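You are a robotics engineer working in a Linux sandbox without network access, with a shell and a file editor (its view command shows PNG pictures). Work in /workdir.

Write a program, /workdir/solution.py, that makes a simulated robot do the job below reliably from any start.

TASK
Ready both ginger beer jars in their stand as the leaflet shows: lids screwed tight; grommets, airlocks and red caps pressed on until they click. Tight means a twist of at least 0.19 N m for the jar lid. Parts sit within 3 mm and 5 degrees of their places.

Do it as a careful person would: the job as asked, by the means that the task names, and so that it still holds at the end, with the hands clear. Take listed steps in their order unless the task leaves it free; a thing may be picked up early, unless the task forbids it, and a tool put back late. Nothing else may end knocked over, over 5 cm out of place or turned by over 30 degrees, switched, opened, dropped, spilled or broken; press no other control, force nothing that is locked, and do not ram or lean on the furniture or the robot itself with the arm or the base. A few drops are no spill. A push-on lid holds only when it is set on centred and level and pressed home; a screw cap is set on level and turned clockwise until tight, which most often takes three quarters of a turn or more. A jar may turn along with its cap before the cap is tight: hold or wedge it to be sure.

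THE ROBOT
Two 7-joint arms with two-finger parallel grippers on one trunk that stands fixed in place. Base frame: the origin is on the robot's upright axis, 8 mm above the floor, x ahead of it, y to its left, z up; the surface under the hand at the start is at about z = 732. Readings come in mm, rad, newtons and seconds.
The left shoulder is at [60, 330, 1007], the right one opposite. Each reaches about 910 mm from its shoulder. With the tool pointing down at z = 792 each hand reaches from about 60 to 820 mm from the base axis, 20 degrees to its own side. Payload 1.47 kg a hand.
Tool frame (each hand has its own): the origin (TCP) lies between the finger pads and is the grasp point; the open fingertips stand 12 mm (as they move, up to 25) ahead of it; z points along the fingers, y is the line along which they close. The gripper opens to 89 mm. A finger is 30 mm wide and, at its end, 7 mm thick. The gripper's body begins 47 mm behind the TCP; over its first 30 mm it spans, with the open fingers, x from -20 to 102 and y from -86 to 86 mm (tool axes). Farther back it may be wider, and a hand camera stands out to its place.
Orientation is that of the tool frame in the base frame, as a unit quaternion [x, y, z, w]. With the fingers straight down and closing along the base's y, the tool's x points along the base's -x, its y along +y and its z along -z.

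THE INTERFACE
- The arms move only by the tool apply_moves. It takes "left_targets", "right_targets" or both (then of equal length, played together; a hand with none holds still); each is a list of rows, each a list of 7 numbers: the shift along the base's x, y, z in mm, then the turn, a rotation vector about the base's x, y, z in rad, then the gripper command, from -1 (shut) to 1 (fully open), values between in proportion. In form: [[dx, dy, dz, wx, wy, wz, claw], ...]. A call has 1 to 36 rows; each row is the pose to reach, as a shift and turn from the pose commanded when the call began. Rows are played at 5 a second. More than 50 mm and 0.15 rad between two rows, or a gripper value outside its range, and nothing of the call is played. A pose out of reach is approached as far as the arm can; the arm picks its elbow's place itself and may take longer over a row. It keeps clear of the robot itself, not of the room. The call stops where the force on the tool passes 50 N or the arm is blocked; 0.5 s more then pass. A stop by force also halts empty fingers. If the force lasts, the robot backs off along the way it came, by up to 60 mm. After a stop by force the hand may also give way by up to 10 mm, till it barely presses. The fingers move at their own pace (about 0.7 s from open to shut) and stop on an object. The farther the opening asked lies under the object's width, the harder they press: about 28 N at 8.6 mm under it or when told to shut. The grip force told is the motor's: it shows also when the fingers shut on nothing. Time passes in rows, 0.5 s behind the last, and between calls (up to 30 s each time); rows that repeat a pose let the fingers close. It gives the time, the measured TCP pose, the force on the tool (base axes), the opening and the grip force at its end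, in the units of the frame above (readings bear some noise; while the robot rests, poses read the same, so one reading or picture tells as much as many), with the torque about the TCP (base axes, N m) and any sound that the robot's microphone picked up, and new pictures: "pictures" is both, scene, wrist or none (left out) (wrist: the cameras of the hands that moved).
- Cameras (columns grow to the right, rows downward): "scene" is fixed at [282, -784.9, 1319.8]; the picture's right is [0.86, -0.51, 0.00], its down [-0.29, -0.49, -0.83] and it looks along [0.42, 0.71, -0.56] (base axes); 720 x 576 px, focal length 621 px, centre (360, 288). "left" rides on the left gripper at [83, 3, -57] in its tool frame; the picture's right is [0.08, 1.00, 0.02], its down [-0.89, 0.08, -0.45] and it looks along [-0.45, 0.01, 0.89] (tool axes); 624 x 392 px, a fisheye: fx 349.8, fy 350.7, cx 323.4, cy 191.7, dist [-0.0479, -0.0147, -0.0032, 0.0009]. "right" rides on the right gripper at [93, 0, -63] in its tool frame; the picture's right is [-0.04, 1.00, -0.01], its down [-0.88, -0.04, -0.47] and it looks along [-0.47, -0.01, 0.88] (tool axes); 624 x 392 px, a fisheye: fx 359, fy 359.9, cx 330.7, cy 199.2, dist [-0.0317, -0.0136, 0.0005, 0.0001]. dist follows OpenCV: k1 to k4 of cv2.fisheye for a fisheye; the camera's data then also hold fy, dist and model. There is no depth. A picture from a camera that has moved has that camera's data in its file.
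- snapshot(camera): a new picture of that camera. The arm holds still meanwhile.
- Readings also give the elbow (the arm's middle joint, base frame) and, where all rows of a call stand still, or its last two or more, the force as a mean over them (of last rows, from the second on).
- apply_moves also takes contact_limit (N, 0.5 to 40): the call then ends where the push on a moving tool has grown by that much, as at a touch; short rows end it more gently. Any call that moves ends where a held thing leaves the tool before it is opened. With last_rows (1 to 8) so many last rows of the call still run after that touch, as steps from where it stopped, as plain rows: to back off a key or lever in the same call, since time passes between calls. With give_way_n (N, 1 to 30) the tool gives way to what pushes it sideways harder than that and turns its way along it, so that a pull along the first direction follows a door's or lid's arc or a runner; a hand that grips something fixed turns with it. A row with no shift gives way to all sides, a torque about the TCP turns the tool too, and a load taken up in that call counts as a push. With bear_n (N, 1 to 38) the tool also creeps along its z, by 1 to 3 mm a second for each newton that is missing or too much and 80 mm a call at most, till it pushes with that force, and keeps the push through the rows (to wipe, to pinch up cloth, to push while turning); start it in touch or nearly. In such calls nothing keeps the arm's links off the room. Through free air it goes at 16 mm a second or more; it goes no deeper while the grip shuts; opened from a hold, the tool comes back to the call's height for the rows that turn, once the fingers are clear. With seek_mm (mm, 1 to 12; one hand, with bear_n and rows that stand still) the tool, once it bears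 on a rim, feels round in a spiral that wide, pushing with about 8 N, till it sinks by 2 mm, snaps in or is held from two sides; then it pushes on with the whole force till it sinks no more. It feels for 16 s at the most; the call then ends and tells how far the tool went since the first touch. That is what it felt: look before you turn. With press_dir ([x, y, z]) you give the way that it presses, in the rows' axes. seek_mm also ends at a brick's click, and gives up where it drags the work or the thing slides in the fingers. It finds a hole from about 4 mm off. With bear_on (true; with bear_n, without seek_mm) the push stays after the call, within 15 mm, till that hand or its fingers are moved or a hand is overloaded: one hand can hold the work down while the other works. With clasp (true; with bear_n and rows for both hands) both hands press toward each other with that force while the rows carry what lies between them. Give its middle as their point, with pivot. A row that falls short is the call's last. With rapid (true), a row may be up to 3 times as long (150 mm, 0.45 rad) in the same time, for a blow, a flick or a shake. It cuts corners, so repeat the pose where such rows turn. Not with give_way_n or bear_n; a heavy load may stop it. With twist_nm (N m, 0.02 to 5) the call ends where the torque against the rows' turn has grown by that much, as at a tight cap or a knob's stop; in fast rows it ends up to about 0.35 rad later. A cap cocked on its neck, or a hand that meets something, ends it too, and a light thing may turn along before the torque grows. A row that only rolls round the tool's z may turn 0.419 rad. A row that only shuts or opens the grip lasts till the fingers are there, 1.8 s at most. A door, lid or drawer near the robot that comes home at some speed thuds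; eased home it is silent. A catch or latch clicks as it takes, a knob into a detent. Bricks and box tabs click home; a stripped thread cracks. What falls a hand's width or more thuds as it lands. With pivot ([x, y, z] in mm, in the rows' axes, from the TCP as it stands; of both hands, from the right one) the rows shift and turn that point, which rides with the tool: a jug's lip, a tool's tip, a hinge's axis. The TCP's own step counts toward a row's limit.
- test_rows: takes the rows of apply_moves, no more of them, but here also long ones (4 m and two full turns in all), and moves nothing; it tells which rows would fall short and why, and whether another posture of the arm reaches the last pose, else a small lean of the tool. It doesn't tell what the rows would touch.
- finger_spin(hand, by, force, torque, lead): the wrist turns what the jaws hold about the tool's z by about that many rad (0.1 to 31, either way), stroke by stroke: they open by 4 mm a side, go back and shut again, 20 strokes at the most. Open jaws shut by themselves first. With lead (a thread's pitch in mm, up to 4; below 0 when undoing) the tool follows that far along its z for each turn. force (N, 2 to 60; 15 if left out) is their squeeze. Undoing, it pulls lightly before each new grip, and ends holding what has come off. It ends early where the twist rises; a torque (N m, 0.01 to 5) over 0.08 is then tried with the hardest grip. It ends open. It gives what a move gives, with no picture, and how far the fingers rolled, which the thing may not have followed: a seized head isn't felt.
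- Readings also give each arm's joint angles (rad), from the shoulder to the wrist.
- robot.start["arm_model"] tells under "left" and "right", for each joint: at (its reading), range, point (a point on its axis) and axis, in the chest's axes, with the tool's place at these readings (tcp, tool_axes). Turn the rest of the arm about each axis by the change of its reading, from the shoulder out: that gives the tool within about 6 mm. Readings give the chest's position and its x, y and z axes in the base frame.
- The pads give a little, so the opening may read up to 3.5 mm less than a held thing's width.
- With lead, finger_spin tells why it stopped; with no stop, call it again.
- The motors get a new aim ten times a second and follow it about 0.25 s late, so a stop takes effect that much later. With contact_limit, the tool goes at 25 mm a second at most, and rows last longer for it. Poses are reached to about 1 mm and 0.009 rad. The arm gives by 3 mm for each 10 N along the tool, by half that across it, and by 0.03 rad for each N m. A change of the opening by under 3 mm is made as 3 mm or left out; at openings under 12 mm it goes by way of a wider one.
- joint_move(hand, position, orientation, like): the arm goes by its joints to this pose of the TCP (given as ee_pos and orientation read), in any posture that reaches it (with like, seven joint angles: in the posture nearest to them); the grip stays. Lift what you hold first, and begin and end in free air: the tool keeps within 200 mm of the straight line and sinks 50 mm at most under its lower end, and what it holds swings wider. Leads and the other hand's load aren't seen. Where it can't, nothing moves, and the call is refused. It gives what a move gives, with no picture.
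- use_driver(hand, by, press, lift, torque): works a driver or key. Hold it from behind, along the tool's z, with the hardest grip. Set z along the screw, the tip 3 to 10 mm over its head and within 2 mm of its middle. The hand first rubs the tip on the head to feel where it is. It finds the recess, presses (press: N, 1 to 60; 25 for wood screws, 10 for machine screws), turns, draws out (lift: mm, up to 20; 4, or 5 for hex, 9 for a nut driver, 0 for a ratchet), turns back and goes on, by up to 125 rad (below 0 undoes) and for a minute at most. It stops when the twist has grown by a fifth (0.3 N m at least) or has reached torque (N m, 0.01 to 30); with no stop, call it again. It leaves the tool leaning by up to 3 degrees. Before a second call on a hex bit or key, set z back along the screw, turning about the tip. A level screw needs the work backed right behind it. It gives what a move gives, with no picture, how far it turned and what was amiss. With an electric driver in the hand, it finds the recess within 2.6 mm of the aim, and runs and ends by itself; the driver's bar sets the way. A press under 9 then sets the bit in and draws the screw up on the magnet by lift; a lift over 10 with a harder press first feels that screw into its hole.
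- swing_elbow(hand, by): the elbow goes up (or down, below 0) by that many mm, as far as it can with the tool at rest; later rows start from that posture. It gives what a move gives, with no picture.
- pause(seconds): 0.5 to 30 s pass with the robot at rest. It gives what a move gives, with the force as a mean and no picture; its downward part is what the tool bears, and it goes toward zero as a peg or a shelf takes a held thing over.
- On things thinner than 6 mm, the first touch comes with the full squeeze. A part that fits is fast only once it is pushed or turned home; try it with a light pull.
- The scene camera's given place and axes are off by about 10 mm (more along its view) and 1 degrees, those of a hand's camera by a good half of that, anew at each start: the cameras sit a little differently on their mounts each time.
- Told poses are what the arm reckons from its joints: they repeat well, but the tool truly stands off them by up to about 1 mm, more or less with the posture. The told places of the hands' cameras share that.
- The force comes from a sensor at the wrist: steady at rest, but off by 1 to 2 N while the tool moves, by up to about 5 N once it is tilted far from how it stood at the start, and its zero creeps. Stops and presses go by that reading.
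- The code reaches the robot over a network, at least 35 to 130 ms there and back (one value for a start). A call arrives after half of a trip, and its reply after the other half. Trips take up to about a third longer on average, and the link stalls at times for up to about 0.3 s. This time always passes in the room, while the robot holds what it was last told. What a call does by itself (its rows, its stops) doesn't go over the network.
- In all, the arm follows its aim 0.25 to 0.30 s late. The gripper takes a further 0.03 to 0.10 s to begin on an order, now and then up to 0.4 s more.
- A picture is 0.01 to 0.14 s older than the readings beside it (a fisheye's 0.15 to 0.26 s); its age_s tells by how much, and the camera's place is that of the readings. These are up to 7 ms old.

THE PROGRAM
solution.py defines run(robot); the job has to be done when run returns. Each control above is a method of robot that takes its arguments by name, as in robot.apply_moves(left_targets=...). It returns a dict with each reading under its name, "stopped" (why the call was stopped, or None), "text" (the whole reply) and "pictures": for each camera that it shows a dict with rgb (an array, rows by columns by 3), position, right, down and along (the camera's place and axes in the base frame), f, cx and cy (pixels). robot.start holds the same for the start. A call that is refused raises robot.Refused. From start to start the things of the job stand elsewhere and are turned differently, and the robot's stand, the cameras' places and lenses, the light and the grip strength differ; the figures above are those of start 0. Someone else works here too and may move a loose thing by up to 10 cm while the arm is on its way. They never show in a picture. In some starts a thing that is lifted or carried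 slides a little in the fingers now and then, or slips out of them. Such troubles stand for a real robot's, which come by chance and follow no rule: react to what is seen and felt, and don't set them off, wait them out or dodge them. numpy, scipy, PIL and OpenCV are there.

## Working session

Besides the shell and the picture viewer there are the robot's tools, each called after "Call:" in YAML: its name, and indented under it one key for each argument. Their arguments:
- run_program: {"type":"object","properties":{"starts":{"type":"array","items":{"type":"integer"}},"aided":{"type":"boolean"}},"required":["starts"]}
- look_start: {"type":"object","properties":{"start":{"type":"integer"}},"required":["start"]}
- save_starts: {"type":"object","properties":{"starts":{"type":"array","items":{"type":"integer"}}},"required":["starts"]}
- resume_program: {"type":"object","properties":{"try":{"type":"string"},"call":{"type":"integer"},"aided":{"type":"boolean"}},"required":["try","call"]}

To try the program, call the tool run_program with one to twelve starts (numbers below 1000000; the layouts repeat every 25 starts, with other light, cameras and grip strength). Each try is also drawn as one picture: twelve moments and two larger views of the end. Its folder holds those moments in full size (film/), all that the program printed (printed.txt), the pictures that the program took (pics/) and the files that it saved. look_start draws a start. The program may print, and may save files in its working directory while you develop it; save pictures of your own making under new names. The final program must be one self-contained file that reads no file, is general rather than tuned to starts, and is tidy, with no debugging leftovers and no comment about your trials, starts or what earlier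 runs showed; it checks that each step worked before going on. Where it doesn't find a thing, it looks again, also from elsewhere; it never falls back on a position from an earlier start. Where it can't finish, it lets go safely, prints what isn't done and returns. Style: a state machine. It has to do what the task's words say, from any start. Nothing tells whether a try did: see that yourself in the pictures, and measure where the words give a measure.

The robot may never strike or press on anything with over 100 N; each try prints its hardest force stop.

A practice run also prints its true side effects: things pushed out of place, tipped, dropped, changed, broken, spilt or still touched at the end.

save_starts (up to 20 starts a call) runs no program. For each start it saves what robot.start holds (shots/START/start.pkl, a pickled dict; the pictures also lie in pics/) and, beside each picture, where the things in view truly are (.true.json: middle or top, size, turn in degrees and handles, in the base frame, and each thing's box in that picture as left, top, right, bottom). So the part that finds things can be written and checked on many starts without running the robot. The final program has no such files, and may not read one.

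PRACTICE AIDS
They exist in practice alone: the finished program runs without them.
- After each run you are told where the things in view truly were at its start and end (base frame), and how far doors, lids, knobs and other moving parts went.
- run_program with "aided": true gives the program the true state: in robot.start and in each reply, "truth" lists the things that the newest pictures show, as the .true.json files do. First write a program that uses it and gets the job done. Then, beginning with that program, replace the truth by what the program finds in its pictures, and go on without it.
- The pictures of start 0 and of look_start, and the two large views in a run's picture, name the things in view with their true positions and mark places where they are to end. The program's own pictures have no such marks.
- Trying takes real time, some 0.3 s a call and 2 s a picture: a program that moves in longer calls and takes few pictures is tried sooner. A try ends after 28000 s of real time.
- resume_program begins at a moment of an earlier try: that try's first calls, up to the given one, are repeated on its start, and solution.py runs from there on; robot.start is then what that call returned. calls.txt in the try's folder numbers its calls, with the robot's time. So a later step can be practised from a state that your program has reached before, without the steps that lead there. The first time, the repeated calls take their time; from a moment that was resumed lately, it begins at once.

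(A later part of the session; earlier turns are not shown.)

```bash
cd /workdir && cat src/p2_arm.py src/dev.py
```

```text
# ---------------------------------------------------------------- moving

ARM_LENGTH = 636.0      # from shoulder to wrist, short of the full stretch
UPPER_ARM = 297.7
FOREARM = 351.2
FOREARM_CRANK = 0.22    # between the forearm's axis and the line from elbow to wrist
HAND_LENGTH = 247.0
WRIST_OFFSET = 76.0
WIDE_OPEN = 88.0
REST_JOINTS = [0.0, -0.68, 0.0, 2.53, 0.0, 1.1, 0.0]


class Slipped(Exception):
    """The held part has left the fingers."""


@dataclass
class Pose:
    """A pose of the tool: its fingers lean by `tilt` from straight down toward the bearing `yaw`."""
    point: np.ndarray
    yaw: float
    tilt: float

    @classmethod
    def putting(cls, local, point, yaw, tilt):
        """The pose that has the tool's own point `local` at `point`."""
        return cls(point - cls(ZERO, yaw, tilt).world(local), yaw, tilt)

    @property
    def axes(self):
        ahead = heading(self.yaw)
        x = math.cos(self.tilt) * ahead + math.sin(self.tilt) * UP
        z = math.sin(self.tilt) * ahead - math.cos(self.tilt) * UP
        return np.column_stack([x, heading(self.yaw - math.pi / 2), z])

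    def world(self, local):
        return self.point + np.asarray(local) @ self.axes.T

    def local(self, point):
        return (point - self.point) @ self.axes

    def shifted(self, shift):
        return replace(self, point=self.point + shift)

    def raised(self, level):
        """The pose lifted to `level`, unless it is higher already."""
        return replace(self, point=at_height(self.point, max(self.point[2], level)))

    def swung(self, centre, angle):
        """The pose turned about the upright through `centre`."""
        return Pose.putting(self.local(centre), centre, self.yaw + angle, self.tilt)

    def path_to(self, goal, step, turn):
        """Poses on the straight way to the goal, at most `step` mm and `turn` rad apart."""
        count = math.ceil(max(np.linalg.norm(goal.point - self.point) / step,
                              math.hypot(goal.yaw - self.yaw, goal.tilt - self.tilt) / turn, 1))
        columns = (np.linspace(a, b, count + 1)[1:] for a, b in zip(vars(self).values(), vars(goal).values()))
        return [Pose(*row) for row in zip(*columns)]


class Arm:
    """One arm with its gripper and camera. `pose` and `axes` are those last commanded."""

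    def __init__(self, robot, name):
        self.robot, self.name = robot, name
        self.side = 1 if name == "left" else -1
        self.shoulder = np.array(robot.start["chest position"]) + (60, 330 * self.side, 0)
        self.resting = Pose(self.shoulder + (330, 0, 15), 0.0, 0.2)
        self.reply = robot.start
        self.opening = self.width
        self.pose = Pose(ZERO, math.copysign(math.pi, self.reading("joint angles")[6]) * self.side, 0.0)
        self.take_measured_pose()
        self.camera = HandCamera(robot.start["pictures"][name], self.pose.point, self.axes)
        self.load_width = None  # the opening at which a part is held
        self.heard = ""

    def reading(self, what):
        return np.array(self.reply[f"{self.name}_{what}"], float)

    @property
    def width(self):
        return float(self.reading("gripper_width"))

    @property
    def squeezing(self):
        return self.reading("gripper_force") > 1.2

    @property
    def force(self):
        return self.reading("contact_force")

    def twist(self, centre):
        """The torque on the tool about the upright through `centre`, in N m."""
        return (self.reading("torque") + np.cross(self.measured.point - centre, self.force) / 1000)[2]

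    @property
    def measured(self):
        axes = Rotation.from_quat(self.reading("orientation")).as_matrix()
        yaw = self.pose.yaw + wrapped(bearing(axes[:, 1]) + math.pi / 2 - self.pose.yaw)
        return Pose(self.reading("ee_pos"), yaw, math.atan2(axes[2, 0], -axes[2, 2]))

    def take_measured_pose(self):
        self.pose = self.measured
        self.axes = Rotation.from_quat(self.reading("orientation")).as_matrix()

    def facing(self, point):
        return bearing(point - self.shoulder)

    def outward(self, point):
        return self.facing(point) + self.side * math.pi / 2

    def strain(self, pose):
        """With the elbow straight up: the stretch from shoulder to wrist, and the wrist's bend and roll."""
        side, _, along = pose.axes.T
        outer = heading(self.facing(pose.point))
        for _ in range(3):
            wrist = pose.point - HAND_LENGTH * along - WRIST_OFFSET * outer - self.shoulder
            stretch = np.linalg.norm(wrist)
            corner = math.acos(min(1.0, (stretch ** 2 + FOREARM ** 2 - UPPER_ARM ** 2) / (2 * stretch * FOREARM)))
            slope = math.asin(wrist[2] / stretch) - corner - FOREARM_CRANK
            forearm = math.cos(slope) * heading(bearing(wrist)) + math.sin(slope) * UP
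            outer = unit(forearm - (forearm @ along) * along)
        return stretch, angle_between(forearm, along), angle_between(outer, side)

    def reaches(self, pose):
        return self.strain(pose)[0] < ARM_LENGTH

    def at_ease(self, pose):
        """Whether the arm reaches the pose with no need to swing its elbow outward."""
        stretch, bend, roll = self.strain(pose)
        inward = -pose.axes[:, 2] @ heading(self.outward(pose.point))
        return stretch < ARM_LENGTH and bend > 0.35 and roll < 2.8 and inward < 0.3

    def first_in_reach(self, poses):
        return next(filter(self.reaches, poses), poses[-1])

    def leaning_out(self, pose):
        """The pose with the fingers leaning forward as far as it takes to reach it."""
        return self.first_in_reach([replace(pose, tilt=pose.tilt + more) for more in np.arange(0, 0.7, 0.04)])

    def viewing(self, eye, turn=0.0, tilt=0.45):
        """The pose that has the camera at `eye`, or as near to it as the arm reaches."""
        pose = Pose.putting(self.camera.place, eye, self.facing(eye) + turn, tilt)
        _, bend, roll = self.strain(pose)
        if tilt > 0.2 and (bend < 0.35 or roll > 2.8):
            return self.viewing(eye, turn, tilt - 0.05)
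        return self.first_in_reach([pose.shifted(-back * heading(self.facing(eye))) for back in range(0, 400, 10)])

    def listen(self, reply):
        self.heard += reply["text"].partition("heard:")[2].partition("\n")[0]
        return reply

    def play(self, poses, **options):
        """Play one row for each pose. Returns why the robot stopped short, or None."""
        claw = min(1.0, self.opening / 44.4 - 1)
        rows = [[*(pose.point - self.pose.point), *Rotation.from_matrix(pose.axes @ self.axes.T).as_rotvec(), claw]
                for pose in poses]
        options[f"{self.name}_targets"] = np.array(rows).tolist()
        self.reply = self.listen(self.robot.apply_moves(**options))
        self.pose, self.axes = poses[-1], poses[-1].axes
        stop = self.reply["stopped"] or ("out of reach" if "out of reach" in self.reply["text"] else None)
        if stop or np.linalg.norm(self.measured.point - self.pose.point) > 2 + 1.5 * np.linalg.norm(self.force):
            self.take_measured_pose()
        if self.load_width and (self.width < self.load_width - 7 or not self.squeezing):
            self.load_width = None
            raise Slipped
        return stop

    def move(self, *goals, step=35.0, turn=0.11, rest=0, **options):
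        """Go through the goals and stay `rest` rows. Returns why the robot stopped short, or None."""
        poses = [self.pose]
        for goal in goals:
            poses += poses[-1].path_to(goal, step, turn)
        poses = poses[1:] + poses[-1:] * rest
        while poses:
            batch, poses = poses[:36], poses[36:]
            stop = self.play(batch, **options)
            if stop and "left the tool" not in self.reply["text"]:
                return stop
            if stop:
                # Empty fingers that leave a pressed part end the call, too: go on from there.
                nearest = np.argmin([np.linalg.norm(pose.point - self.pose.point) for pose in batch])
                poses = self.pose.path_to(batch[nearest], step, turn) + batch[nearest + 1:] + poses
        return None

    def unfold(self):
        """Go to the resting place by the joints, into the posture with the elbow straight up."""
        with suppress(self.robot.Refused):
            self.reply = self.robot.joint_move(hand=self.name, position=self.resting.point.tolist(), like=REST_JOINTS,
                                               orientation=Rotation.from_matrix(self.resting.axes).as_quat().tolist())
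            self.pose = self.resting
            self.take_measured_pose()

    def rest(self):
        """Draw back to the shoulder. True if the hand got there."""
        if self.move(self.resting) or np.abs(self.reading("joint angles") - REST_JOINTS).max() > 0.15:
            self.unfold()
        return span(self.measured.point - self.resting.point) < 50

    def open_to(self, opening):
        self.opening, self.load_width = opening, None
        self.move(self.pose, rest=1)

    def look(self):
        reply = self.listen(self.robot.snapshot(camera=self.name))
        return Picture(reply["pictures"][self.name], self.camera, self.width)


# ================= development only =================
import sys, pickle, time, traceback
np.set_printoptions(suppress=True, precision=1, linewidth=240)
NM = dict(jar='starter jar', weight='glass weight', lid='jar lid', grommet='grommet', airlock='airlock', float='airlock float', cap='dust cap', stand='jar stand')
LOG = []; DEV = dict(n=0, job=None, state='', truth=None, clock=0); OUT = []
def log(*a): print(*a, file=OUT[0])
def notes(r): return ' | '.join(l[:150] for l in r['text'].split('\n') if not l.startswith(('left_', 'right_', 'chest', 'clock', 'left joints', 'right joints')))
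class Spy:
    def __init__(s, r): s.r = r; s.start = r.start; s.Refused = r.Refused
    def __getattr__(s, name):
        def f(**k):
            r = getattr(s.r, name)(**k); DEV['n'] += 1
            if name == 'snapshot':
                DEV['truth'] = r.get('truth'); DEV['shot'] = r['pictures'][k['camera']]
            else:
                h = k.get('hand') or ('left' if 'left_targets' in k else 'right'); g = lambda w: np.array(r[h + '_' + w]); DEV['clock'] = r['clock']
                log('   c%d' % DEV['n'], h[0], len(k.get(h + '_targets', [])), g('ee_pos'), 'F', g('contact_force'), 'T', g('torque').tolist(), 'w', g('gripper_width'), g('gripper_force'), 'j', g('joint angles')[[1, 2, 4, 5]], 'el', g('elbow')[1:].round(), notes(r))
            return r
        return f
def true_near(name, p):
    T = [t for t in DEV['truth'] or [] if t['name'] == NM[name]]
    if not T: return None
    return min(T, key=lambda t: span(np.array(t['centre']) - p))
def tstr(t): return 'none' if t is None else '%s y%d t%d %s' % (t['centre'], t['yaw'], t['tilt'], t['foot_top_z'])
def which(b): return next((n for n, e in EDGES.items() if e[0] is b.edges[0]), '?')
def wrap(owner, name, after):
    f = owner[name] if isinstance(owner, dict) else getattr(owner, name)
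    def g(*a, **k):
        r = f(*a, **k); after(r, *a, **k); return r
    owner.__setitem__(name, g) if isinstance(owner, dict) else setattr(owner, name, g)
def on_look(p, arm):
    j = DEV['job']; st = [s for s in j.stations if s.arm is arm][0]; part = j.part.name if j.part else ''
    shot = dict(DEV['shot']); shot['rgb'] = None
    LOG.append(dict(n=DEV['n'], tag=part + ' ' + DEV['state'], part=part, state=DEV['state'], hand=arm.name, pic=shot, w=arm.width, truth=DEV['truth'], cam=dict(vars(arm.camera)), level=st.level, scale=st.scale, seat=st.pocket and st.seat,
                    held=None if j.held is None else (j.held.foot.copy(), j.held.axes.copy()), loose={q.name: (b.foot, b.axes) for q, b in st.loose.items()}, pocket=st.pocket and (st.pocket.foot, st.pocket.axes)))
    log('  pic %d c%d' % (len(LOG) - 1, DEV['n']), tstr(true_near(part, p.tcp)) if part else '')
def on_fit(tag):
    def f(r, *a, **k):
        if DEV.get('quiet'): return
        b, sc = r; n = which(b); t = true_near(n, b.foot) if n in NM else None
        log('    ', tag, n, '%.2f' % sc, b.foot, 'yaw %.1f lean %.1f' % (math.degrees(b.yaw), math.degrees(b.lean)), *(('err', (b.foot - t['centre'])[:2], '%.1f' % math.degrees(wrapped(b.yaw - math.radians(t['yaw']), math.pi / 2)) if n in ('jar', 'stand') else '') if t else ()))
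    return f
wrap(Arm, 'look', on_look); wrap(globals(), 'search', on_fit('search')); wrap(globals(), 'refine', on_fit('refine'))
_cal = calibrate
def calibrate(*a):
    DEV['quiet'] = 1; r = _cal(*a); DEV['quiet'] = 0; b = next(iter(r[0].values()))
    log('CAL share %.2f z %.1f s %.3f' % (r[1], b.foot[2], b.scale), a[0].shift, tstr(true_near('lid', b.foot))); return r
_fs = Job.follow_slide
def fs(self, p):
    h = self.held; r = _fs(self, p); t = true_near(self.part.name, p.tcp)
    err = lambda b: b.out_of(p.tcp, p.tool).point(self.part.height / 2 * UP) - t['centre'] if t else ''
    log('HELD', self.arm.name, self.part.name, 'err', err(h), *(('SLIDE', self.held.foot - h.foot, 'lean %.1f' % math.degrees(self.held.out_of(p.tcp, p.tool).lean), 'new err', err(self.held)) if np.linalg.norm(self.held.foot - h.foot) > 1.5 else ()), 'tt', t and t['tilt']); return r
Job.follow_slide = fs
_lg = Job.let_go
def lg(self):
    log('SETZ', self.part.name, '%.1f' % (self.arm.measured.point[2] - self.holding_at(self.station.over_seat(self.part.set_at)).point[2])); return _lg(self)
Job.let_go = lg
def traced(name):
    f = getattr(Job, name)
    def g(self):
        DEV['job'], DEV['state'] = self, name
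        log('STATE', self.arm.name, self.part.name if self.part else '', name, 'c%d t%.0f' % (DEV['n'], DEV['clock'])); return f(self)
    setattr(Job, name, g)
for _s in State: traced(_s.name.lower())
_run = run
def run(robot):
    OUT.append(open('out.txt', 'w', buffering=1))
    try: _run(Spy(robot))
    except Exception: log(traceback.format_exc()); raise
    finally: pickle.dump(LOG, open('log.pkl', 'wb'))
def on_pose(r, T, pics, spot):
    sc, b = r; t = true_near(T.name, spot); h = [p for p in PARTS if p.name == T.name][0].height
    log('POSE', T.name, '%.2f lean %.0f afloat %.1f' % (sc, math.degrees(b.lean), T.afloat(b)), *(('true', t['tilt'], 'err', b.point(h / 2 * UP) - t['centre']) if t else (b.foot,)))
wrap(Tumbled, 'pose', on_pose)
wrap(Tumbled, 'hints', lambda r, *a: log('    hints', *['%.2f %s' % h for h in r[:2]]))
wrap(Job, 'plan_turn', lambda r, j: log('PLAN c%.1f w%.0f' % (r[0], r[2]), *['%s %.1f,%.2f' % (p.point, j.arm.side * (p.yaw - j.arm.facing(p.point)), p.tilt) for p in (r[1], r[3])]))
```

```bash
cd /workdir && cat src/p1_vision.py | head -c 29500
```

```text
"""Ready two ginger beer jars in their stand, step by step as the leaflet shows.

Each hand serves the pocket on its own side. It works with its camera on the far
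side and its fingers leaning forward, so that it reaches far and looks straight down.
Lengths are in mm, angles in rad. The parts' measures are nominal: their common scale
and the height of the boards are measured when the hand cameras are calibrated.
"""
import math
from collections import Counter
from contextlib import suppress
from copy import copy
from dataclasses import dataclass, replace
from enum import Enum, auto
from functools import cache
from itertools import product
from operator import itemgetter

import cv2
import numpy as np
from scipy.ndimage import gaussian_filter1d, maximum_filter
from scipy.optimize import least_squares
from scipy.spatial.transform import Rotation

UP = np.array([0.0, 0.0, 1.0])
ZERO = np.zeros(3)
LEVEL = np.eye(3)
first = itemgetter(0)


# ---------------------------------------------------------------- geometry

def turned(vector):
    return Rotation.from_rotvec(vector).as_matrix()


def heading(yaw):
    return np.array([math.cos(yaw), math.sin(yaw), 0.0])


def bearing(vector):
    return math.atan2(vector[1], vector[0])


def wrapped(angle, period=2 * math.pi):
    return (angle + period / 2) % period - period / 2


def span(vector):
    """The horizontal length of a vector."""
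    return math.hypot(vector[0], vector[1])


def unit(vectors):
    return vectors / np.linalg.norm(vectors, axis=-1, keepdims=True)


def angle_between(one, other):
    return math.acos(np.clip(one @ other, -1, 1))


def at_height(point, z):
    return np.array([point[0], point[1], z])


def grid(centre, reach, step, first=LEVEL[0], second=LEVEL[1]):
    """A square lattice of points round a centre, as rows by columns by 3."""
    ticks = step * np.arange(-round(reach / step), round(reach / step) + 1)
    return centre + ticks[:, None, None] * first + ticks[None, :, None] * second


def fingertip(width):
    """How far the fingertips stand ahead of the TCP; the jaws swing on 55 mm links."""
    return math.sqrt(55.0 ** 2 - (width / 2 - 9.3) ** 2) - 30.0


# ---------------------------------------------------------------- shapes

# Colour channels, as weights on the logarithms of red, green and blue.
LIGHT = (1 / 3, 1 / 3, 1 / 3)
RED = (1.0, 0.0, 0.0)
BLUE = (0.0, 0.0, 1.0)
REDDISH = (1.0, -1.0, 0.0)
GREENISH = (-1.0, 1.0, 0.0)
BLUISH = (-1.0, 0.0, 1.0)
ANY_COLOUR = None

PAD_LIP = 2.1           # how far a finger reaches beyond the corner that the camera sees


@dataclass
class Edge:
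    """Points along a visible edge. Where its wall faces the eye, `low` shows, else `high`."""
    low: np.ndarray
    high: np.ndarray
    outward: np.ndarray
    along: np.ndarray
    channel: tuple
    step: float     # by how much the channel should at least be greater inside


def upright_edge(plan, angles, low, high, channel, step):
    outward = np.array([heading(a) for a in angles])
    return Edge(plan + low * UP, plan + high * UP, outward, np.cross(UP, outward), channel, step)


def ring(radius, low, high, channel, step, count=40):
    angles = np.arange(count) * 2 * math.pi / count
    plan = radius * np.array([heading(a) for a in angles])
    return upright_edge(plan, angles, low, high, channel, step)


def square(half, low, high, channel, step, corner=4.0, count=10):
    angles = np.repeat(np.arange(4), count) * math.pi / 2
    ticks = np.tile(np.linspace(corner - half, half - corner, count), 4)
    plan = np.array([half * heading(a) + t * heading(a + math.pi / 2) for a, t in zip(angles, ticks)])
    return upright_edge(plan, angles, low, high, channel, step)


def finger_edges(width):
    """The outline of both fingers as the hand's own camera sees it, in the tool frame."""
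    strokes = [((16.3, 2.5, 0), (16.3, 5.9, 0), (0, 0, 1), 4),
               ((16.3, 6.9, -1.5), (16.3, 6.9, -12), (0, 1, 0), 8),
               ((8.2, 9.4, -8.7), (8.2, 12.9, -8.7), (0, 0, 1), 4),
               ((8.2, 13.9, -10.2), (8.2, 13.9, -20), (0, 1, 0), 6),
               ((13.3, 0.1, 1.2), (-9.7, 0.1, 1.2), (0, 0, 1), 8)]
    root = np.array([0, width / 2, fingertip(width) - PAD_LIP])
    points, outward, along = [], [], []
    for mirror in (np.array([1, 1, 1]), np.array([1, -1, 1])):
        for start, end, out, count in strokes:
            way = np.subtract(end, start) * mirror
            points += list((np.linspace(start, end, count) + root) * mirror)
            outward += [out * mirror] * count
            along += [way / np.linalg.norm(way)] * count
    points = np.array(points)
    return [Edge(points, points, np.array(outward, float), np.array(along), LIGHT, -0.8)]


EDGES = {
    "pocket": [square(30, 24, 24, LIGHT, -0.4), square(42, 24, 24, LIGHT, 0.3)],
    "peg": [ring(3.6, 8.5, 8.5, LIGHT, 0.3, 24)],
    "jar": [ring(24, 110, 110, BLUISH, 0.12), ring(21.2, 110, 110, BLUISH, -0.1),
            ring(21.2, 94, 94, BLUISH, -0.1)],
    "weight": [ring(19.45, 3, 9, GREENISH, 0.25)],
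    "lid": [ring(28.5, 16, 16, BLUE, 0.35), ring(7.9, 15.4, 15.4, BLUE, -0.5, 20)],
    "grommet": [ring(11.7, 6, 14.6, LIGHT, -0.9)],
    "airlock": [ring(16.1, 68, 68, BLUISH, 0.12), ring(13.3, 68, 68, BLUISH, -0.08, 20),
                ring(16.1, 22.5, 68, BLUISH, 0.2), ring(4.1, 59, 59, LIGHT, 0.2, 30)],
    "float": [ring(9.9, 0, 29, BLUISH, 0.8)],
    "cap": [ring(18.75, 0, 11.2, REDDISH, 0.55)],
}
JAR_BODY = [square(29, 82, 82, ANY_COLOUR, 0.25, corner=6, count=20),
            square(28.5, 0, 82, ANY_COLOUR, 0.25, corner=6, count=20)]


# The inner edge of the rim of each part that is open underneath.
MOUTHS = {"lid": [ring(24.5, 0, 0, LIGHT, -0.2)], "float": [ring(6.9, 0, 0, BLUE, -0.2)],
          "cap": [ring(15.7, 0, 0, RED, -0.13)]}


@dataclass
class Piece:
    """A convex piece of a part, given by points on its surface."""
    points: np.ndarray
    channel: tuple
    step: float


def lathed(channel, step, *profile):
    """A round piece, from pairs of radius and height."""
    return Piece(np.concatenate([ring(radius, z, z, channel, step).low for radius, z in profile]), channel, step)


SOLIDS = {
    "jar": [Piece(np.concatenate([square(29, z, z, None, 0, corner=6).low for z in (0, 82)]), ANY_COLOUR, 0.3),
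            lathed(BLUISH, 0.12, (24, 82), (24, 110))],
    "weight": [lathed(GREENISH, 0.25, (17.5, 0), (19.45, 3), (19.45, 9)), lathed(GREENISH, 0.25, (7, 9), (7, 22))],
    "lid": [lathed(BLUE, 0.35, (28.5, 0), (28.5, 16))],
    "grommet": [lathed(LIGHT, -0.9, (11.7, 6), (11.7, 14.6)), lathed(LIGHT, -0.9, (7, 0), (7.5, 6))],
    "airlock": [lathed(BLUISH, 0.2, (16.1, 22.5), (16.1, 68)), lathed(BLUE, 0.2, (5, 15), (16.1, 22.5)),
                lathed(BLUE, 0.2, (4.6, 0), (5, 15))],
    "float": [lathed(BLUISH, 0.8, (9.9, 0), (9.9, 29.5))],
    "cap": [lathed(REDDISH, 0.55, (18.75, 0), (18.75, 12))],
}

SKINS = {name: np.concatenate([piece.points for piece in pieces]) for name, pieces in SOLIDS.items()}

# The angles from upright, in degrees, at which each part can come to rest.
LEANS = dict.fromkeys(SOLIDS, (0, 90, 180)) | {"jar": (0, 90), "weight": (0, 25, 90, 136), "grommet": (0, 55, 90, 180)}


def silhouette(pieces, eye, count=70):
    """The edges that outline the pieces as seen from the eye, all in the part's own frame."""
    toward = eye / np.linalg.norm(eye)
    plane = np.linalg.svd(toward[None])[2][1:]
    plane[1] = np.cross(toward, plane[0])

    def flat(points):
        return np.float32(points @ plane.T / (1 - points @ eye / (eye @ eye))[:, None])

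    hulls = [piece.points[cv2.convexHull(flat(piece.points), returnPoints=False)[:, 0]] for piece in pieces]
    spacing, edges = cv2.arcLength(flat(hulls[0]), True) / count, []
    for piece, hull in zip(pieces, hulls):
        sides = np.roll(hull, -1, axis=0) - hull
        ends = np.append(0, np.cumsum(np.linalg.norm(flat(hull + sides) - flat(hull), axis=1)))
        share, side = np.modf(np.interp(np.arange(spacing / 2, ends[-1], spacing), ends, np.arange(len(ends))))
        side = side.astype(int)
        points = hull[side] + share[:, None] * sides[side]
        others = [flat(other) for other in hulls if other is not hull]
        free = [all(cv2.pointPolygonTest(other, spot, True) < -1 for other in others) for spot in flat(points).tolist()]
        if sum(free) > 3:
            points, along = points[free], unit(sides[side][free])
            edges.append(Edge(points, points, unit(np.cross(along, eye - points)), along, piece.channel, piece.step))
    return edges


@dataclass
class Body:
    """A shape at a pose: `foot` is the middle of its underside."""
    edges: list
    foot: np.ndarray
    axes: np.ndarray
    scale: float

    def point(self, local):
        return self.foot + self.scale * np.asarray(local) @ self.axes.T

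    def moved(self, shift, turn=ZERO, about=ZERO):
        """The body turned about its own point `about`, then shifted."""
        pivot, rotation = self.point(about), turned(turn)
        return replace(self, foot=pivot + rotation @ (self.foot - pivot) + shift, axes=rotation @ self.axes)

    def into(self, origin, axes):
        """The body in the coordinates of another frame."""
        return replace(self, foot=(self.foot - origin) @ axes, axes=axes.T @ self.axes)

    def out_of(self, origin, axes):
        return replace(self, foot=origin + axes @ self.foot, axes=axes @ self.axes)

    def showing(self, edge, eye):
        """The local points of an edge that make the outline from this eye."""
        eye = (eye - self.foot) @ self.axes / self.scale
        facing = np.sum((eye - edge.low) * edge.outward, axis=1) > 0
        return np.where(facing[:, None], edge.low, edge.high)

    @property
    def yaw(self):
        return bearing(self.axes[:, 0])

    @property
    def lean(self):
        return angle_between(self.axes[:, 2], UP)


# ---------------------------------------------------------------- seeing

def told_axes(shot):
    axes = np.column_stack([shot["right"], shot["down"], shot["along"]])
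    return Rotation.from_matrix(axes).as_matrix()


class HandCamera:
    """How a camera is told to sit on its hand, and the correction found for that."""

    def __init__(self, shot, tcp, tool):
        self.tcp = (tcp - shot["position"]) @ told_axes(shot)
        self.tool = told_axes(shot).T @ tool
        self.place = (shot["position"] - tcp) @ tool
        self.reset()

    def reset(self):
        self.shift, self.turn = ZERO, LEVEL
        self.doubt = 9.0    # how far off the fingers may show


class Picture:
    """A picture from a hand camera, with the tool's pose and opening at that moment."""

    def __init__(self, shot, camera, width):
        self.camera, self.width = camera, width
        self.told_eye, self.told_axes = np.array(shot["position"]), told_axes(shot)
        self.tcp = self.told_eye + self.told_axes @ camera.tcp
        self.tool = self.told_axes @ camera.tool
        self.focal = np.array([shot["f"], shot["fy"]], np.float32)
        self.centre = np.array([shot["cx"], shot["cy"]], np.float32)
        self.lens = [float(k) for k in shot["dist"]]
        self.colour = cv2.GaussianBlur(shot["rgb"].astype(np.float32), (0, 0), 0.6) + 12
        self.log = np.log(self.colour)
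        self.uncover()
        self.cover_fingers()

    @property
    def eye(self):
        return self.told_eye + self.told_axes @ self.camera.shift

    @property
    def axes(self):
        return self.told_axes @ self.camera.turn

    def pixels(self, rays):
        """Where rays, given in the camera's axes, fall in the fisheye picture."""
        off = np.sqrt(rays[..., 0] ** 2 + rays[..., 1] ** 2) + 1e-6
        angle = np.arctan2(off, rays[..., 2])
        k, a2 = self.lens, angle * angle
        stretch = angle * (1 + a2 * (k[0] + a2 * (k[1] + a2 * (k[2] + a2 * k[3])))) / off
        stretch[angle > 1.25] = 1e3
        return rays[..., :2] * stretch[..., None] * self.focal + self.centre

    def project(self, points):
        return self.pixels((np.atleast_2d(points) - self.eye) @ self.axes)

    def uncover(self):
        self.clear = np.zeros(self.colour.shape[:2], np.uint8)
        self.clear[3:-3, 3:-3] = 1

    def cover(self, points):
        """Leave out of all searches what lies in the outline of these points."""
        outline = cv2.convexHull(np.clip(self.project(points), -2000, 2000).astype(np.int32))
        cv2.fillConvexPoly(self.clear, outline, 0)

    def cover_fingers(self):
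        doubt, tip = self.camera.doubt, fingertip(self.width) - PAD_LIP
        for side in (1, -1):
            for front, thick, end in ((16.3, 7, 0), (13.3, 1, 1.2), (8.2, 14, -8.7), (12, 30, -28)):
                block = [(x, side * (self.width / 2 + y), z) for x in (-15 - doubt, front + doubt)
                         for y in (-doubt, thick + doubt) for z in (tip + end + doubt, -22)]
                self.cover(self.tcp + np.array(block) @ self.tool.T)

    def fingers(self):
        return Body(finger_edges(self.width), self.tcp, self.tool, 1.0)


def sample(image, pixels, how=cv2.INTER_LINEAR):
    """The image's values at a 2-D array of pixel places."""
    return cv2.remap(image, np.asarray(pixels, np.float32), None, how)


def colour_change(change):
    """The size of a change of log colour; hue counts more than shade."""
    shade = change.mean(axis=-1, keepdims=True)
    return np.sqrt(shade[..., 0] ** 2 + 6 * np.sum((change - shade) ** 2, axis=-1))


def likeness(body, feet, pictures, band=1.3, thin=2):
    """For each trial foot, how well (0 to 1) the body's edges show in the pictures."""
    places = feet.reshape(-1, 3)
    total, seen = np.zeros(len(places)), np.zeros(len(places))
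    count = sum(len(edge.low[::thin]) for edge in body.edges)
    for picture in pictures:
        to_camera = (body.axes.T @ picture.axes).astype(np.float32)
        for edge in body.edges:
            low, high, outward = (a[::thin].astype(np.float32) for a in (edge.low, edge.high, edge.outward))
            low, high = low * np.float32(body.scale), high * np.float32(body.scale)
            image = picture.log if edge.channel is None else picture.log @ np.float32(edge.channel)
            across = np.float32(band) * outward @ to_camera
            for begin in range(0, len(places), 4000):
                batch = slice(begin, begin + 4000)
                eye = ((picture.eye - places[batch]) @ body.axes).astype(np.float32)
                facing = eye @ outward.T > np.sum(low * outward, axis=1)
                rays = np.where(facing[..., None], low @ to_camera, high @ to_camera) - (eye @ to_camera)[:, None]
                inner, outer = picture.pixels(rays - across), picture.pixels(rays + across)
                clear = sample(picture.clear, inner) & sample(picture.clear, outer)
                change = sample(image, inner) - sample(image, outer)
                change = colour_change(change) if edge.channel is None else change
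                total[batch] += np.sum(np.clip(change / edge.step, -1, 1) * clear, axis=1)
                seen[batch] += clear.sum(axis=1)
    return (total / np.maximum(seen, 0.5 * count * math.sqrt(len(pictures)))).reshape(feet.shape[:-1])


def search(body, pictures, reach, step=2.0, yaws=(0.0,), band=1.3, thin=2):
    """The best match of the body within `reach` of its place, level, and its likeness."""
    feet, best = grid(body.foot, reach, step), (body, -1.0)
    for yaw in yaws:
        trial = body.moved(ZERO, yaw * UP)
        scores = likeness(trial, feet, pictures, band, thin)
        index = np.unravel_index(scores.argmax(), scores.shape)
        if scores[index] > best[1]:
            best = replace(trial, foot=feet[index]), float(scores[index])
    return best


def trace(body, picture, reach):
    """Follow each edge point across its edge to the sharpest change within `reach` pixels.

    Returns the local points that found one, its pixels, the normals there, and the
    number of points that were in view.
    """
    ticks = np.arange(-reach - 2.5, reach + 2.6, 0.5)
    marks, in_view = [(np.zeros((0, 3)), np.zeros((0, 2)), np.zeros((0, 2)))], 0
    for edge in body.edges:
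        local = body.showing(edge, picture.eye)
        pixel, ahead, outside = (picture.project(body.point(local + 0.1 * way))
                                 for way in (0, edge.along, edge.outward))
        normal = (ahead - pixel)[:, ::-1] * (1, -1)
        normal /= np.linalg.norm(normal, axis=1, keepdims=True) + 1e-9
        normal *= np.sign(np.sum((outside - pixel) * normal, axis=1, keepdims=True))
        line = pixel[:, None] + normal[:, None] * ticks[None, :, None]
        clear = sample(picture.clear, line).min(axis=1) > 0
        if clear.sum() < 4:
            continue
        in_view += int(clear.sum())
        colour = sample(picture.colour, line[clear], cv2.INTER_CUBIC)
        fall = -2 * gaussian_filter1d(colour, 1.2, order=1, axis=1)[:, 4:-4]
        if edge.channel is None:
            sharp = colour_change(fall / colour.mean(axis=1, keepdims=True)) / edge.step
        else:
            # A hue is taken against the part's own colour, so that its shading makes no edge.
            is_hue = abs(sum(edge.channel)) < 0.1
            own = np.median(colour[:, 0] if is_hue else colour.mean(axis=1), axis=0)
            sharp = fall / own @ edge.channel / edge.step
        peak = np.argmax(sharp * np.exp(-0.25 * (ticks[4:-4] / reach) ** 2), axis=1)
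        peak, rows = peak.clip(1, sharp.shape[1] - 2), np.arange(len(sharp))
        before, top, after = (sharp[rows, peak + i] for i in (-1, 0, 1))
        fine = 0.25 * (before - after) / np.minimum(before - 2 * top + after, -1e-6)
        good = (top > 0.12) & (np.abs(fine) < 1)
        found = pixel[clear] + normal[clear] * (ticks[4:-4][peak] + fine)[:, None]
        marks.append((local[clear][good], found[good], normal[clear][good]))
    return (*(np.concatenate(column) for column in zip(*marks)), in_view)


def fit_edges(arrange, spread, reaches, begin=None):
    """Find the numbers for which the edges lie best on those in the pictures.

    arrange(numbers) gives (body, picture) pairs; `spread` tells how far each number
    may plausibly be from zero. Returns the numbers and each pair's share of fitting points.
    """
    spread = np.asarray(spread, float)
    numbers = np.zeros(len(spread)) if begin is None else np.array(begin, float)
    ones = np.eye(len(spread))

    def misses(trial):
        return [np.sum((picture.project(body.point(local)) - found) * normal, axis=1)
                for (body, picture), (local, found, normal, _) in zip(arrange(trial), marks)]

    for reach in reaches:
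        marks = [trace(body, picture, reach) for body, picture in arrange(numbers)]
        miss = np.concatenate(misses(numbers))
        slope = np.array([np.concatenate(misses(numbers + 1e-3 * spread * u)) - miss for u in ones]).T * 1e3
        change, weight = np.zeros(len(spread)), np.ones(len(miss))
        for _ in range(6):
            change = -np.linalg.solve(slope.T @ (slope * weight[:, None]) + ones,
                                      slope.T @ (weight * miss) + numbers / spread)
            weight = 1 / (1 + (4 * (miss + slope @ change) / reach) ** 2)
        numbers = numbers + change * spread
    shares = [np.sum(np.abs(miss) < 1.2) / mark[3] if mark[3] else math.nan
              for miss, mark in zip(misses(numbers), marks)]
    return numbers, np.array(shares)


def refine(body, pictures, spread=(5, 5, 0, 0, 0, 0), reaches=(4, 3, 2), about=ZERO, axes=LEVEL):
    """The body shifted and turned to fit the pictures, and the share of its edges that fit."""
    def moved(numbers):
        return body.moved(axes @ numbers[:3], axes @ numbers[3:], about)

    numbers, shares = fit_edges(lambda n: [(moved(n), picture) for picture in pictures],
                                np.maximum(spread, 1e-6), reaches)
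    return moved(numbers), mean_share(shares)


def mean_share(shares):
    shares = shares[~np.isnan(shares)]
    return float(shares.mean()) if len(shares) else 0.0


class Tumbled:
    """The search for a part that may lie in any posture on one of the given levels."""

    def __init__(self, name, scale, levels):
        self.name, self.scale, self.levels = name, scale, np.array(levels)
        self.points = SKINS[name]
        self.middle = SOLIDS[name][0].points.mean(axis=0)

    def resting(self, spot, level, lean, headings):
        """The part at rest with its middle over the spot, turned each of so many ways."""
        for k in range(headings if lean % 180 or self.name == "jar" else 1):
            axes = turned(2 * math.pi * k / headings * UP) @ turned((0, math.radians(lean), 0))
            body = Body(EDGES[self.name], ZERO, axes, self.scale)
            yield body.moved(at_height(spot - body.point(self.middle), level - self.lowest(body)))

    def lowest(self, body):
        return body.point(self.points)[:, 2].min()

    def afloat(self, body):
        """How far the body is above the nearest level."""
        return min(self.lowest(body) - self.levels, key=abs)

    def outlined(self, body, picture):
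        return replace(body, edges=silhouette(SOLIDS[self.name], (picture.eye - body.foot) @ body.axes / body.scale))

    def scores(self, body, feet, pictures, band, thin=1):
        return np.mean([likeness(self.outlined(body, picture), feet, [picture], band, thin) for picture in pictures], 0)

    def matches(self, bodies, pictures, reach, step):
        """Each body's best likeness within `reach` of its place, with the body there; the best first."""
        found = []
        for body in bodies:
            feet = grid(body.foot, reach, step).reshape(-1, 3)
            scores = self.scores(body, feet, pictures, 0.8 * step)
            found.append((scores.max(), replace(body, foot=feet[scores.argmax()])))
        return sorted(found, key=first, reverse=True)

    def hints(self, picture, spot, reach):
        """Likeness and middle of the best matches that one picture shows round the spot."""
        level, shifts = self.levels.mean(), grid(ZERO, reach, 3)

        def postures(place, headings):
            return [body for lean in (0, 90) for body in self.resting(place, level, lean, headings)]

        rough = np.max([self.scores(body, body.foot + shifts, [picture], 2.5, 2) for body in postures(spot, 24)], 0)
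        peaks = np.where(rough == maximum_filter(rough, 9), rough, 0).ravel()
        places = spot + shifts.reshape(-1, 3)[peaks.argsort()[-10:]]
        found = [self.matches(postures(place, 48), [picture], 8, 1.2)[0] for place in places]
        return [(score, body.point(self.middle)) for score, body in sorted(found, key=first, reverse=True)]

    def fit(self, body, pictures):
        """The body shifted and turned to fit the pictures. Only a slender part shows how it slopes."""
        slope = 0.1 if np.ptp(self.points[:, 2]) > np.ptp(self.points[:, 0]) else 1e-6
        for reaches in ((8, 5), (5, 3), (3, 2)):
            views = [(self.outlined(body, picture), picture) for picture in pictures]
            change, _ = fit_edges(lambda n: [(view.moved(n[:3], n[3:], self.middle), shot) for view, shot in views],
                                  (5, 5, 5, slope, slope, 0.2), reaches)
            body = body.moved(change[:3], change[3:], self.middle)
        return body

    def gaping(self, body, pictures):
        """How much the pictures speak for the part being open at the body's foot."""
        mouth = replace(body, edges=MOUTHS[self.name])
        return sum(max(0, unit(picture.eye - body.foot) @ -body.axes[:, 2] - 0.2)
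                   * (likeness(mouth, body.foot, [picture], 0.9, 1) - 0.35) for picture in pictures)

    def pose(self, pictures, spot):
        """The likeness and the pose of the part that several pictures show near the spot."""
        fits = [self.fit(body, pictures) for level in self.levels for lean in LEANS[self.name]
                for _, body in self.matches(self.resting(spot, level, lean, 24), pictures, 14, 2)[:3]]
        body = max(fits, key=lambda one: self.scores(one, one.foot, pictures, 0.5) - 0.02 * min(abs(self.afloat(one)), 5))
        if self.name in MOUTHS:
            flipped = body.moved(ZERO, math.pi * body.axes[:, 1], self.middle)
            body = max((body, flipped), key=lambda one: self.gaping(one, pictures))
        return self.scores(body, body.foot, pictures, 1.3), body


def calibrate(camera, pictures, parts):
    """Correct the camera's mount from views of its own fingers and of parts on one board.

    Returns the parts at their fitted places, height and scale, and the share of edges that fit.
    """
    def placed(numbers):
        return {name: replace(body, foot=body.foot + np.append(shift, numbers[6]), scale=body.scale + numbers[7])
                for (name, body), shift in zip(parts.items(), numbers[8:].reshape(-1, 2))}

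    def arrange(numbers):
        camera.shift, camera.turn = numbers[:3], turned(numbers[3:6])
        return [(body, picture) for body in placed(numbers).values() for picture in pictures] + fingers

    spread, fingers = [6] * 3 + [0.012] * 3 + [15, 0.04] + [15] * 2 * len(parts), []
    numbers = align_roughly(arrange, np.array(spread))
    numbers, _ = fit_edges(arrange, spread, (5, 3, 2), numbers)
    for picture in pictures:
        bare = copy(picture)
        bare.uncover()
        fingers.append((picture.fingers(), bare))
    numbers, shares = fit_edges(arrange, spread, (14, 8, 4, 2, 2), numbers)
    arrange(numbers)
    camera.doubt = 1.0
    return placed(numbers), min(mean_share(shares[:-len(fingers)]), mean_share(shares[-len(fingers):]))


def align_roughly(arrange, spread):
    """The numbers that bring each body near to where a search finds it in each picture."""
    def middle(body, picture):
        return picture.project(body.point(body.edges[0].high.mean(axis=0)))[0]

    def misses(numbers):
        pixels = [(middle(*pair) - sight) * weight for pair, sight, weight in zip(arrange(numbers), sights, weights)]
        return np.concatenate(pixels + [numbers / spread])

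    sights, weights = [], []
    for body, picture in arrange(0 * spread):
        match, score = search(body, [picture], 26, step=1.5, band=2.2)
        sights.append(middle(match, picture))
        weights.append(float(score > 0.6))
    return least_squares(misses, 0 * spread, x_scale=spread, loss="soft_l1", max_nfev=30).x
```

```bash
cd /workdir && ls runs | tail -8; cat seg.sh; grep -nE "STATE|NOTE|hints|POSE|PLAN" runs/017_start23/out.txt | cut -c1-220 | head -120
```

```text
016_start5
016_start8
017_start11
017_start15
017_start23
017_start3
017_start5
017_start8
#!/bin/bash
# seg.sh run from to
awk -v a=$2 -v b=$3 '{ if (match($0,/ c[0-9]+/)) n=substr($0,RSTART+2,RLENGTH-2)+0 } n>=a && n<=b' runs/$1/out.txt | sed -E 's/ +/ /g; s/\[ /[/g; s/ \]/]/g; s/\.0,/,/g; s/stopped in row ([0-9]+) \([a-z ]+\)/STOP\1/; s/the force on the tool changed by as much.*/touch/; s/; the commanded pose.*//; s/stops so far[^|]*//; s/ hand out of reach, approached as far as the arm can/OOR/' | if [ -z "$4" ]; then sed -E 's/ j \[[^]]*\] el \[[^]]*\]//; s/ T \[[^]]*\]//'; else cat; fi
1:STATE right  survey c0 t0
76:STATE right  choose c30 t62
77:STATE right jar find c30 t62
85:NOTE sabotage right jar
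86:STATE right jar grasp c32 t64
102:STATE right jar lift c37 t72
106:STATE right jar look_round c39 t73
109:    hints 0.76 [ 797.8 -384.   779.7] 0.74 [ 791.2 -420.6  779.7]
116:POSE jar 0.55 lean 91 afloat -4.8 true 0 err [141.5 -56.3 -35.7]
123:POSE jar 0.43 lean 89 afloat 1.4 true 0 err [136.8 -54.8 -29.1]
126:    hints 0.57 [ 662.7 -610.4  768.6] 0.56 [ 714.3 -616.4  779.7]
133:POSE jar 0.73 lean 5 afloat -0.7 true 0 err [   1.3 -279.4    2.8]
134:STATE right jar find c61 t137
139:STATE right jar look_round c63 t141
142:    hints 0.92 [ 726.2 -652.2  779.7] 0.92 [ 726.2 -651.6  779.7]
149:POSE jar 0.78 lean 87 afloat 0.2 true 0 err [  88.3 -296.6  -24.7]
150:STATE right jar turn_up c71 t165
151:PLAN c1.4 w66 [ 755.3 -642.1  779. ] -0.5,0.45 [ 701.8 -379.1  785.7] -0.8,0.40
153:STATE right jar look_round c72 t174
156:    hints 0.82 [ 743.  -696.2  768.6] 0.77 [ 723.8 -667.4  779.7]
163:POSE jar 0.65 lean 84 afloat 0.6 true 0 err [  78.8 -329.5  -27.6]
164:STATE right jar turn_up c80 t198
165:PLAN c0.3 w54 [ 732.9 -659.5  778.5] -2.3,-0.52 [ 699.  -371.8  815. ] 0.8,0.95
173:STATE right jar look_round c87 t229
178:    hints 0.81 [ 726.4 -663.5  768.6] 0.78 [ 679.  -667.1  779.7]
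185:POSE jar 0.83 lean 104 afloat 2.1 true 0 err [  97.4 -300.7  -11.7]
186:STATE right jar turn_up c97 t266
187:PLAN c3.6 w63 [ 763.5 -648.9  789.1] -0.2,0.45 [ 701.7 -375.   787. ] 0.8,0.45
194:STATE right jar look_round c103 t291
198:    hints 0.81 [ 726.5 -704.9  768.6] 0.81 [ 752.9 -692.9  779.7]
205:POSE jar 0.57 lean 6 afloat 1.6 true 0 err [  64.  -364.8   -4.7]
212:POSE jar 0.54 lean 15 afloat -1.6 true 0 err [ 107.6 -360.     4.7]
215:    hints 0.54 [ 759.3 -417.8  768.6] 0.52 [ 762.3 -381.8  768.6]
222:POSE jar 0.39 lean 3 afloat -0.3 true 0 err [112.6 -74.4   1.8]
229:POSE jar 0.43 lean 82 afloat -1.4 true 0 err [105.  -45.2 -14.9]
232:    hints 0.78 [ 439.5 -122.3  768.6] 0.76 [ 806.7 -361.1  768.6]
239:POSE jar 0.31 lean 90 afloat 1.6 true 0 err [-210.6  249.9  -18.5]
246:POSE jar 0.43 lean 85 afloat -0.1 true 0 err [162.7 -41.3 -29. ]
249:    hints 0.73 [ 491.9 -329.3  779.7] 0.66 [ 384.5 -221.9  768.6]
256:POSE jar 0.51 lean 93 afloat -9.5 true 0 err [-140.7    9.9  -38.8]
263:POSE jar 0.32 lean 0 afloat -1.5 true 0 err [-261.1  113.2   -0.7]
266:    hints 0.66 [ 873.  -316.2  768.6] 0.62 [ 805.8 -335.4  768.6]
273:POSE jar 0.44 lean 81 afloat 1.1 true 0 err [210.6  11.6 -24. ]
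280:POSE jar 0.46 lean 3 afloat 1.0 true 0 err [155.6   3.6   3.2]
281:STATE right jar give_up c174 t490
282:STATE right jar choose c174 t490
286:STATE left jar find c177 t498
294:NOTE sabotage left jar
295:STATE left jar grasp c179 t501
311:STATE left jar lift c184 t508
315:STATE left jar look_round c186 t511
318:    hints 0.64 [630.   -2.4 768.3] 0.64 [763.8   7.8 779.4]
325:POSE jar 0.42 lean 87 afloat 2.4 true 0 err [-119.6    1.1  -25.3]
332:POSE jar 0.76 lean 1 afloat 0.0 true 0 err [-0.1 -0.6  1. ]
333:STATE left jar find c200 t546
341:STATE left jar grasp c202 t550
357:STATE left jar lift c207 t558
361:STATE left jar carry c209 t560
370:STATE left jar set c211 t562
376:STATE left jar check c215 t572
382:STATE left jar tick_off c218 t575
383:STATE left jar choose c218 t575
384:STATE left weight find c218 t575
390:NOTE sabotage left weight
391:STATE left weight turn_up c220 t577
392:PLAN c4.1 w36 [709.4  -6.7 775.2] -0.0,0.20 [731.6  20.2 774.3] 0.2,0.20
404:STATE left weight look_round c231 t612
408:    hints 0.95 [723.   23.  745.1] 0.94 [723.6  23.  745.1]
415:POSE weight 0.94 lean 0 afloat 0.2 true 0 err [ 0.4 -0.4  0.8]
416:NOTE sabotaged
417:STATE left weight find c240 t630
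423:STATE left weight grasp c242 t634
432:STATE left weight lift c247 t644
436:STATE left weight carry c249 t646
444:STATE left weight set c251 t649
450:STATE left weight check c255 t657
456:STATE left weight tick_off c258 t660
457:STATE left weight choose c258 t660
458:STATE left lid find c258 t660
464:NOTE sabotage left lid
465:STATE left lid turn_up c260 t662
466:PLAN c3.0 w52 [629.3  39.7 775.2] -1.6,-0.52 [622.3   4.9 770.5] 0.4,1.05
479:STATE left lid look_round c272 t703
483:    hints 0.82 [642.5 -10.2 767.8] 0.62 [ 715.1 -199.2  767.8]
490:POSE lid 0.74 lean 90 afloat -0.7 true 90 err [ 0.4 -0.6 -0.9]
491:STATE left lid turn_up c281 t724
492:PLAN c0.5 w53 [642.4  -7.6 784.4] 0.4,0.00 [632.6   3.6 769.9] 0.4,1.12
504:STATE left lid look_round c292 t760
508:    hints 0.83 [638.9   1.1 748.8] 0.52 [ 713.3 -198.1  767.8]
515:POSE lid 0.75 lean 180 afloat 0.5 true 180 err [0.3 0.4 0.3]
516:NOTE sabotaged
517:STATE left lid turn_up c301 t781
518:PLAN c3.0 w53 [641.8   4.9 775.2] -2.0,-0.52 [622.8   4.8 770.5] 0.4,1.05
526:STATE left lid look_round c308 t812
530:    hints 0.95 [647.3  29.3 748.8] 0.56 [591.5 -17.5 767.8]
537:POSE lid 0.77 lean 180 afloat -0.1 true 180 err [ 0.8  0.5 -0.3]
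538:STATE left lid turn_up c317 t832
539:PLAN c3.0 w53 [648.4  33.4 775.2] -1.5,-0.52 [622.3   4.9 770.5] 0.4,1.05
552:STATE left lid look_round c329 t873
556:    hints 0.77 [643.7  -0.8 767.8] 0.62 [ 715.7 -197.   767.8]
563:POSE lid 0.76 lean 90 afloat 0.1 true 90 err [ 0.5 -0.3 -0.1]
564:STATE left lid turn_up c338 t895
565:PLAN c0.5 w53 [643.5  -0.3 785.2] 0.4,0.00 [632.6   3.6 769.9] 0.4,1.12
577:STATE left lid look_round c349 t931
581:    hints 0.90 [639.6   4.1 748.8] 0.58 [592.8 -18.7 767.8]
588:POSE lid 0.72 lean 0 afloat -0.0 true 0 err [ 0.7  0.5 -0.2]
589:STATE left lid find c358 t952
595:STATE left lid grasp c360 t955
601:STATE left lid find c363 t961
607:STATE left lid look_round c366 t964
610:    hints 0.95 [623.4  62.2 748.8] 0.57 [577.8  52.6 767.8]
617:POSE lid 0.76 lean 0 afloat 0.4 true 0 err [0.4 0.3 0.2]
618:STATE left lid find c374 t979
624:STATE left lid grasp c376 t982
633:STATE left lid lift c381 t993
637:STATE left lid carry c383 t995
644:STATE left lid set c385 t998
650:STATE left lid check c389 t1005
656:STATE left lid screw c392 t1008
751:STATE left lid tick_off c486 t1134
```

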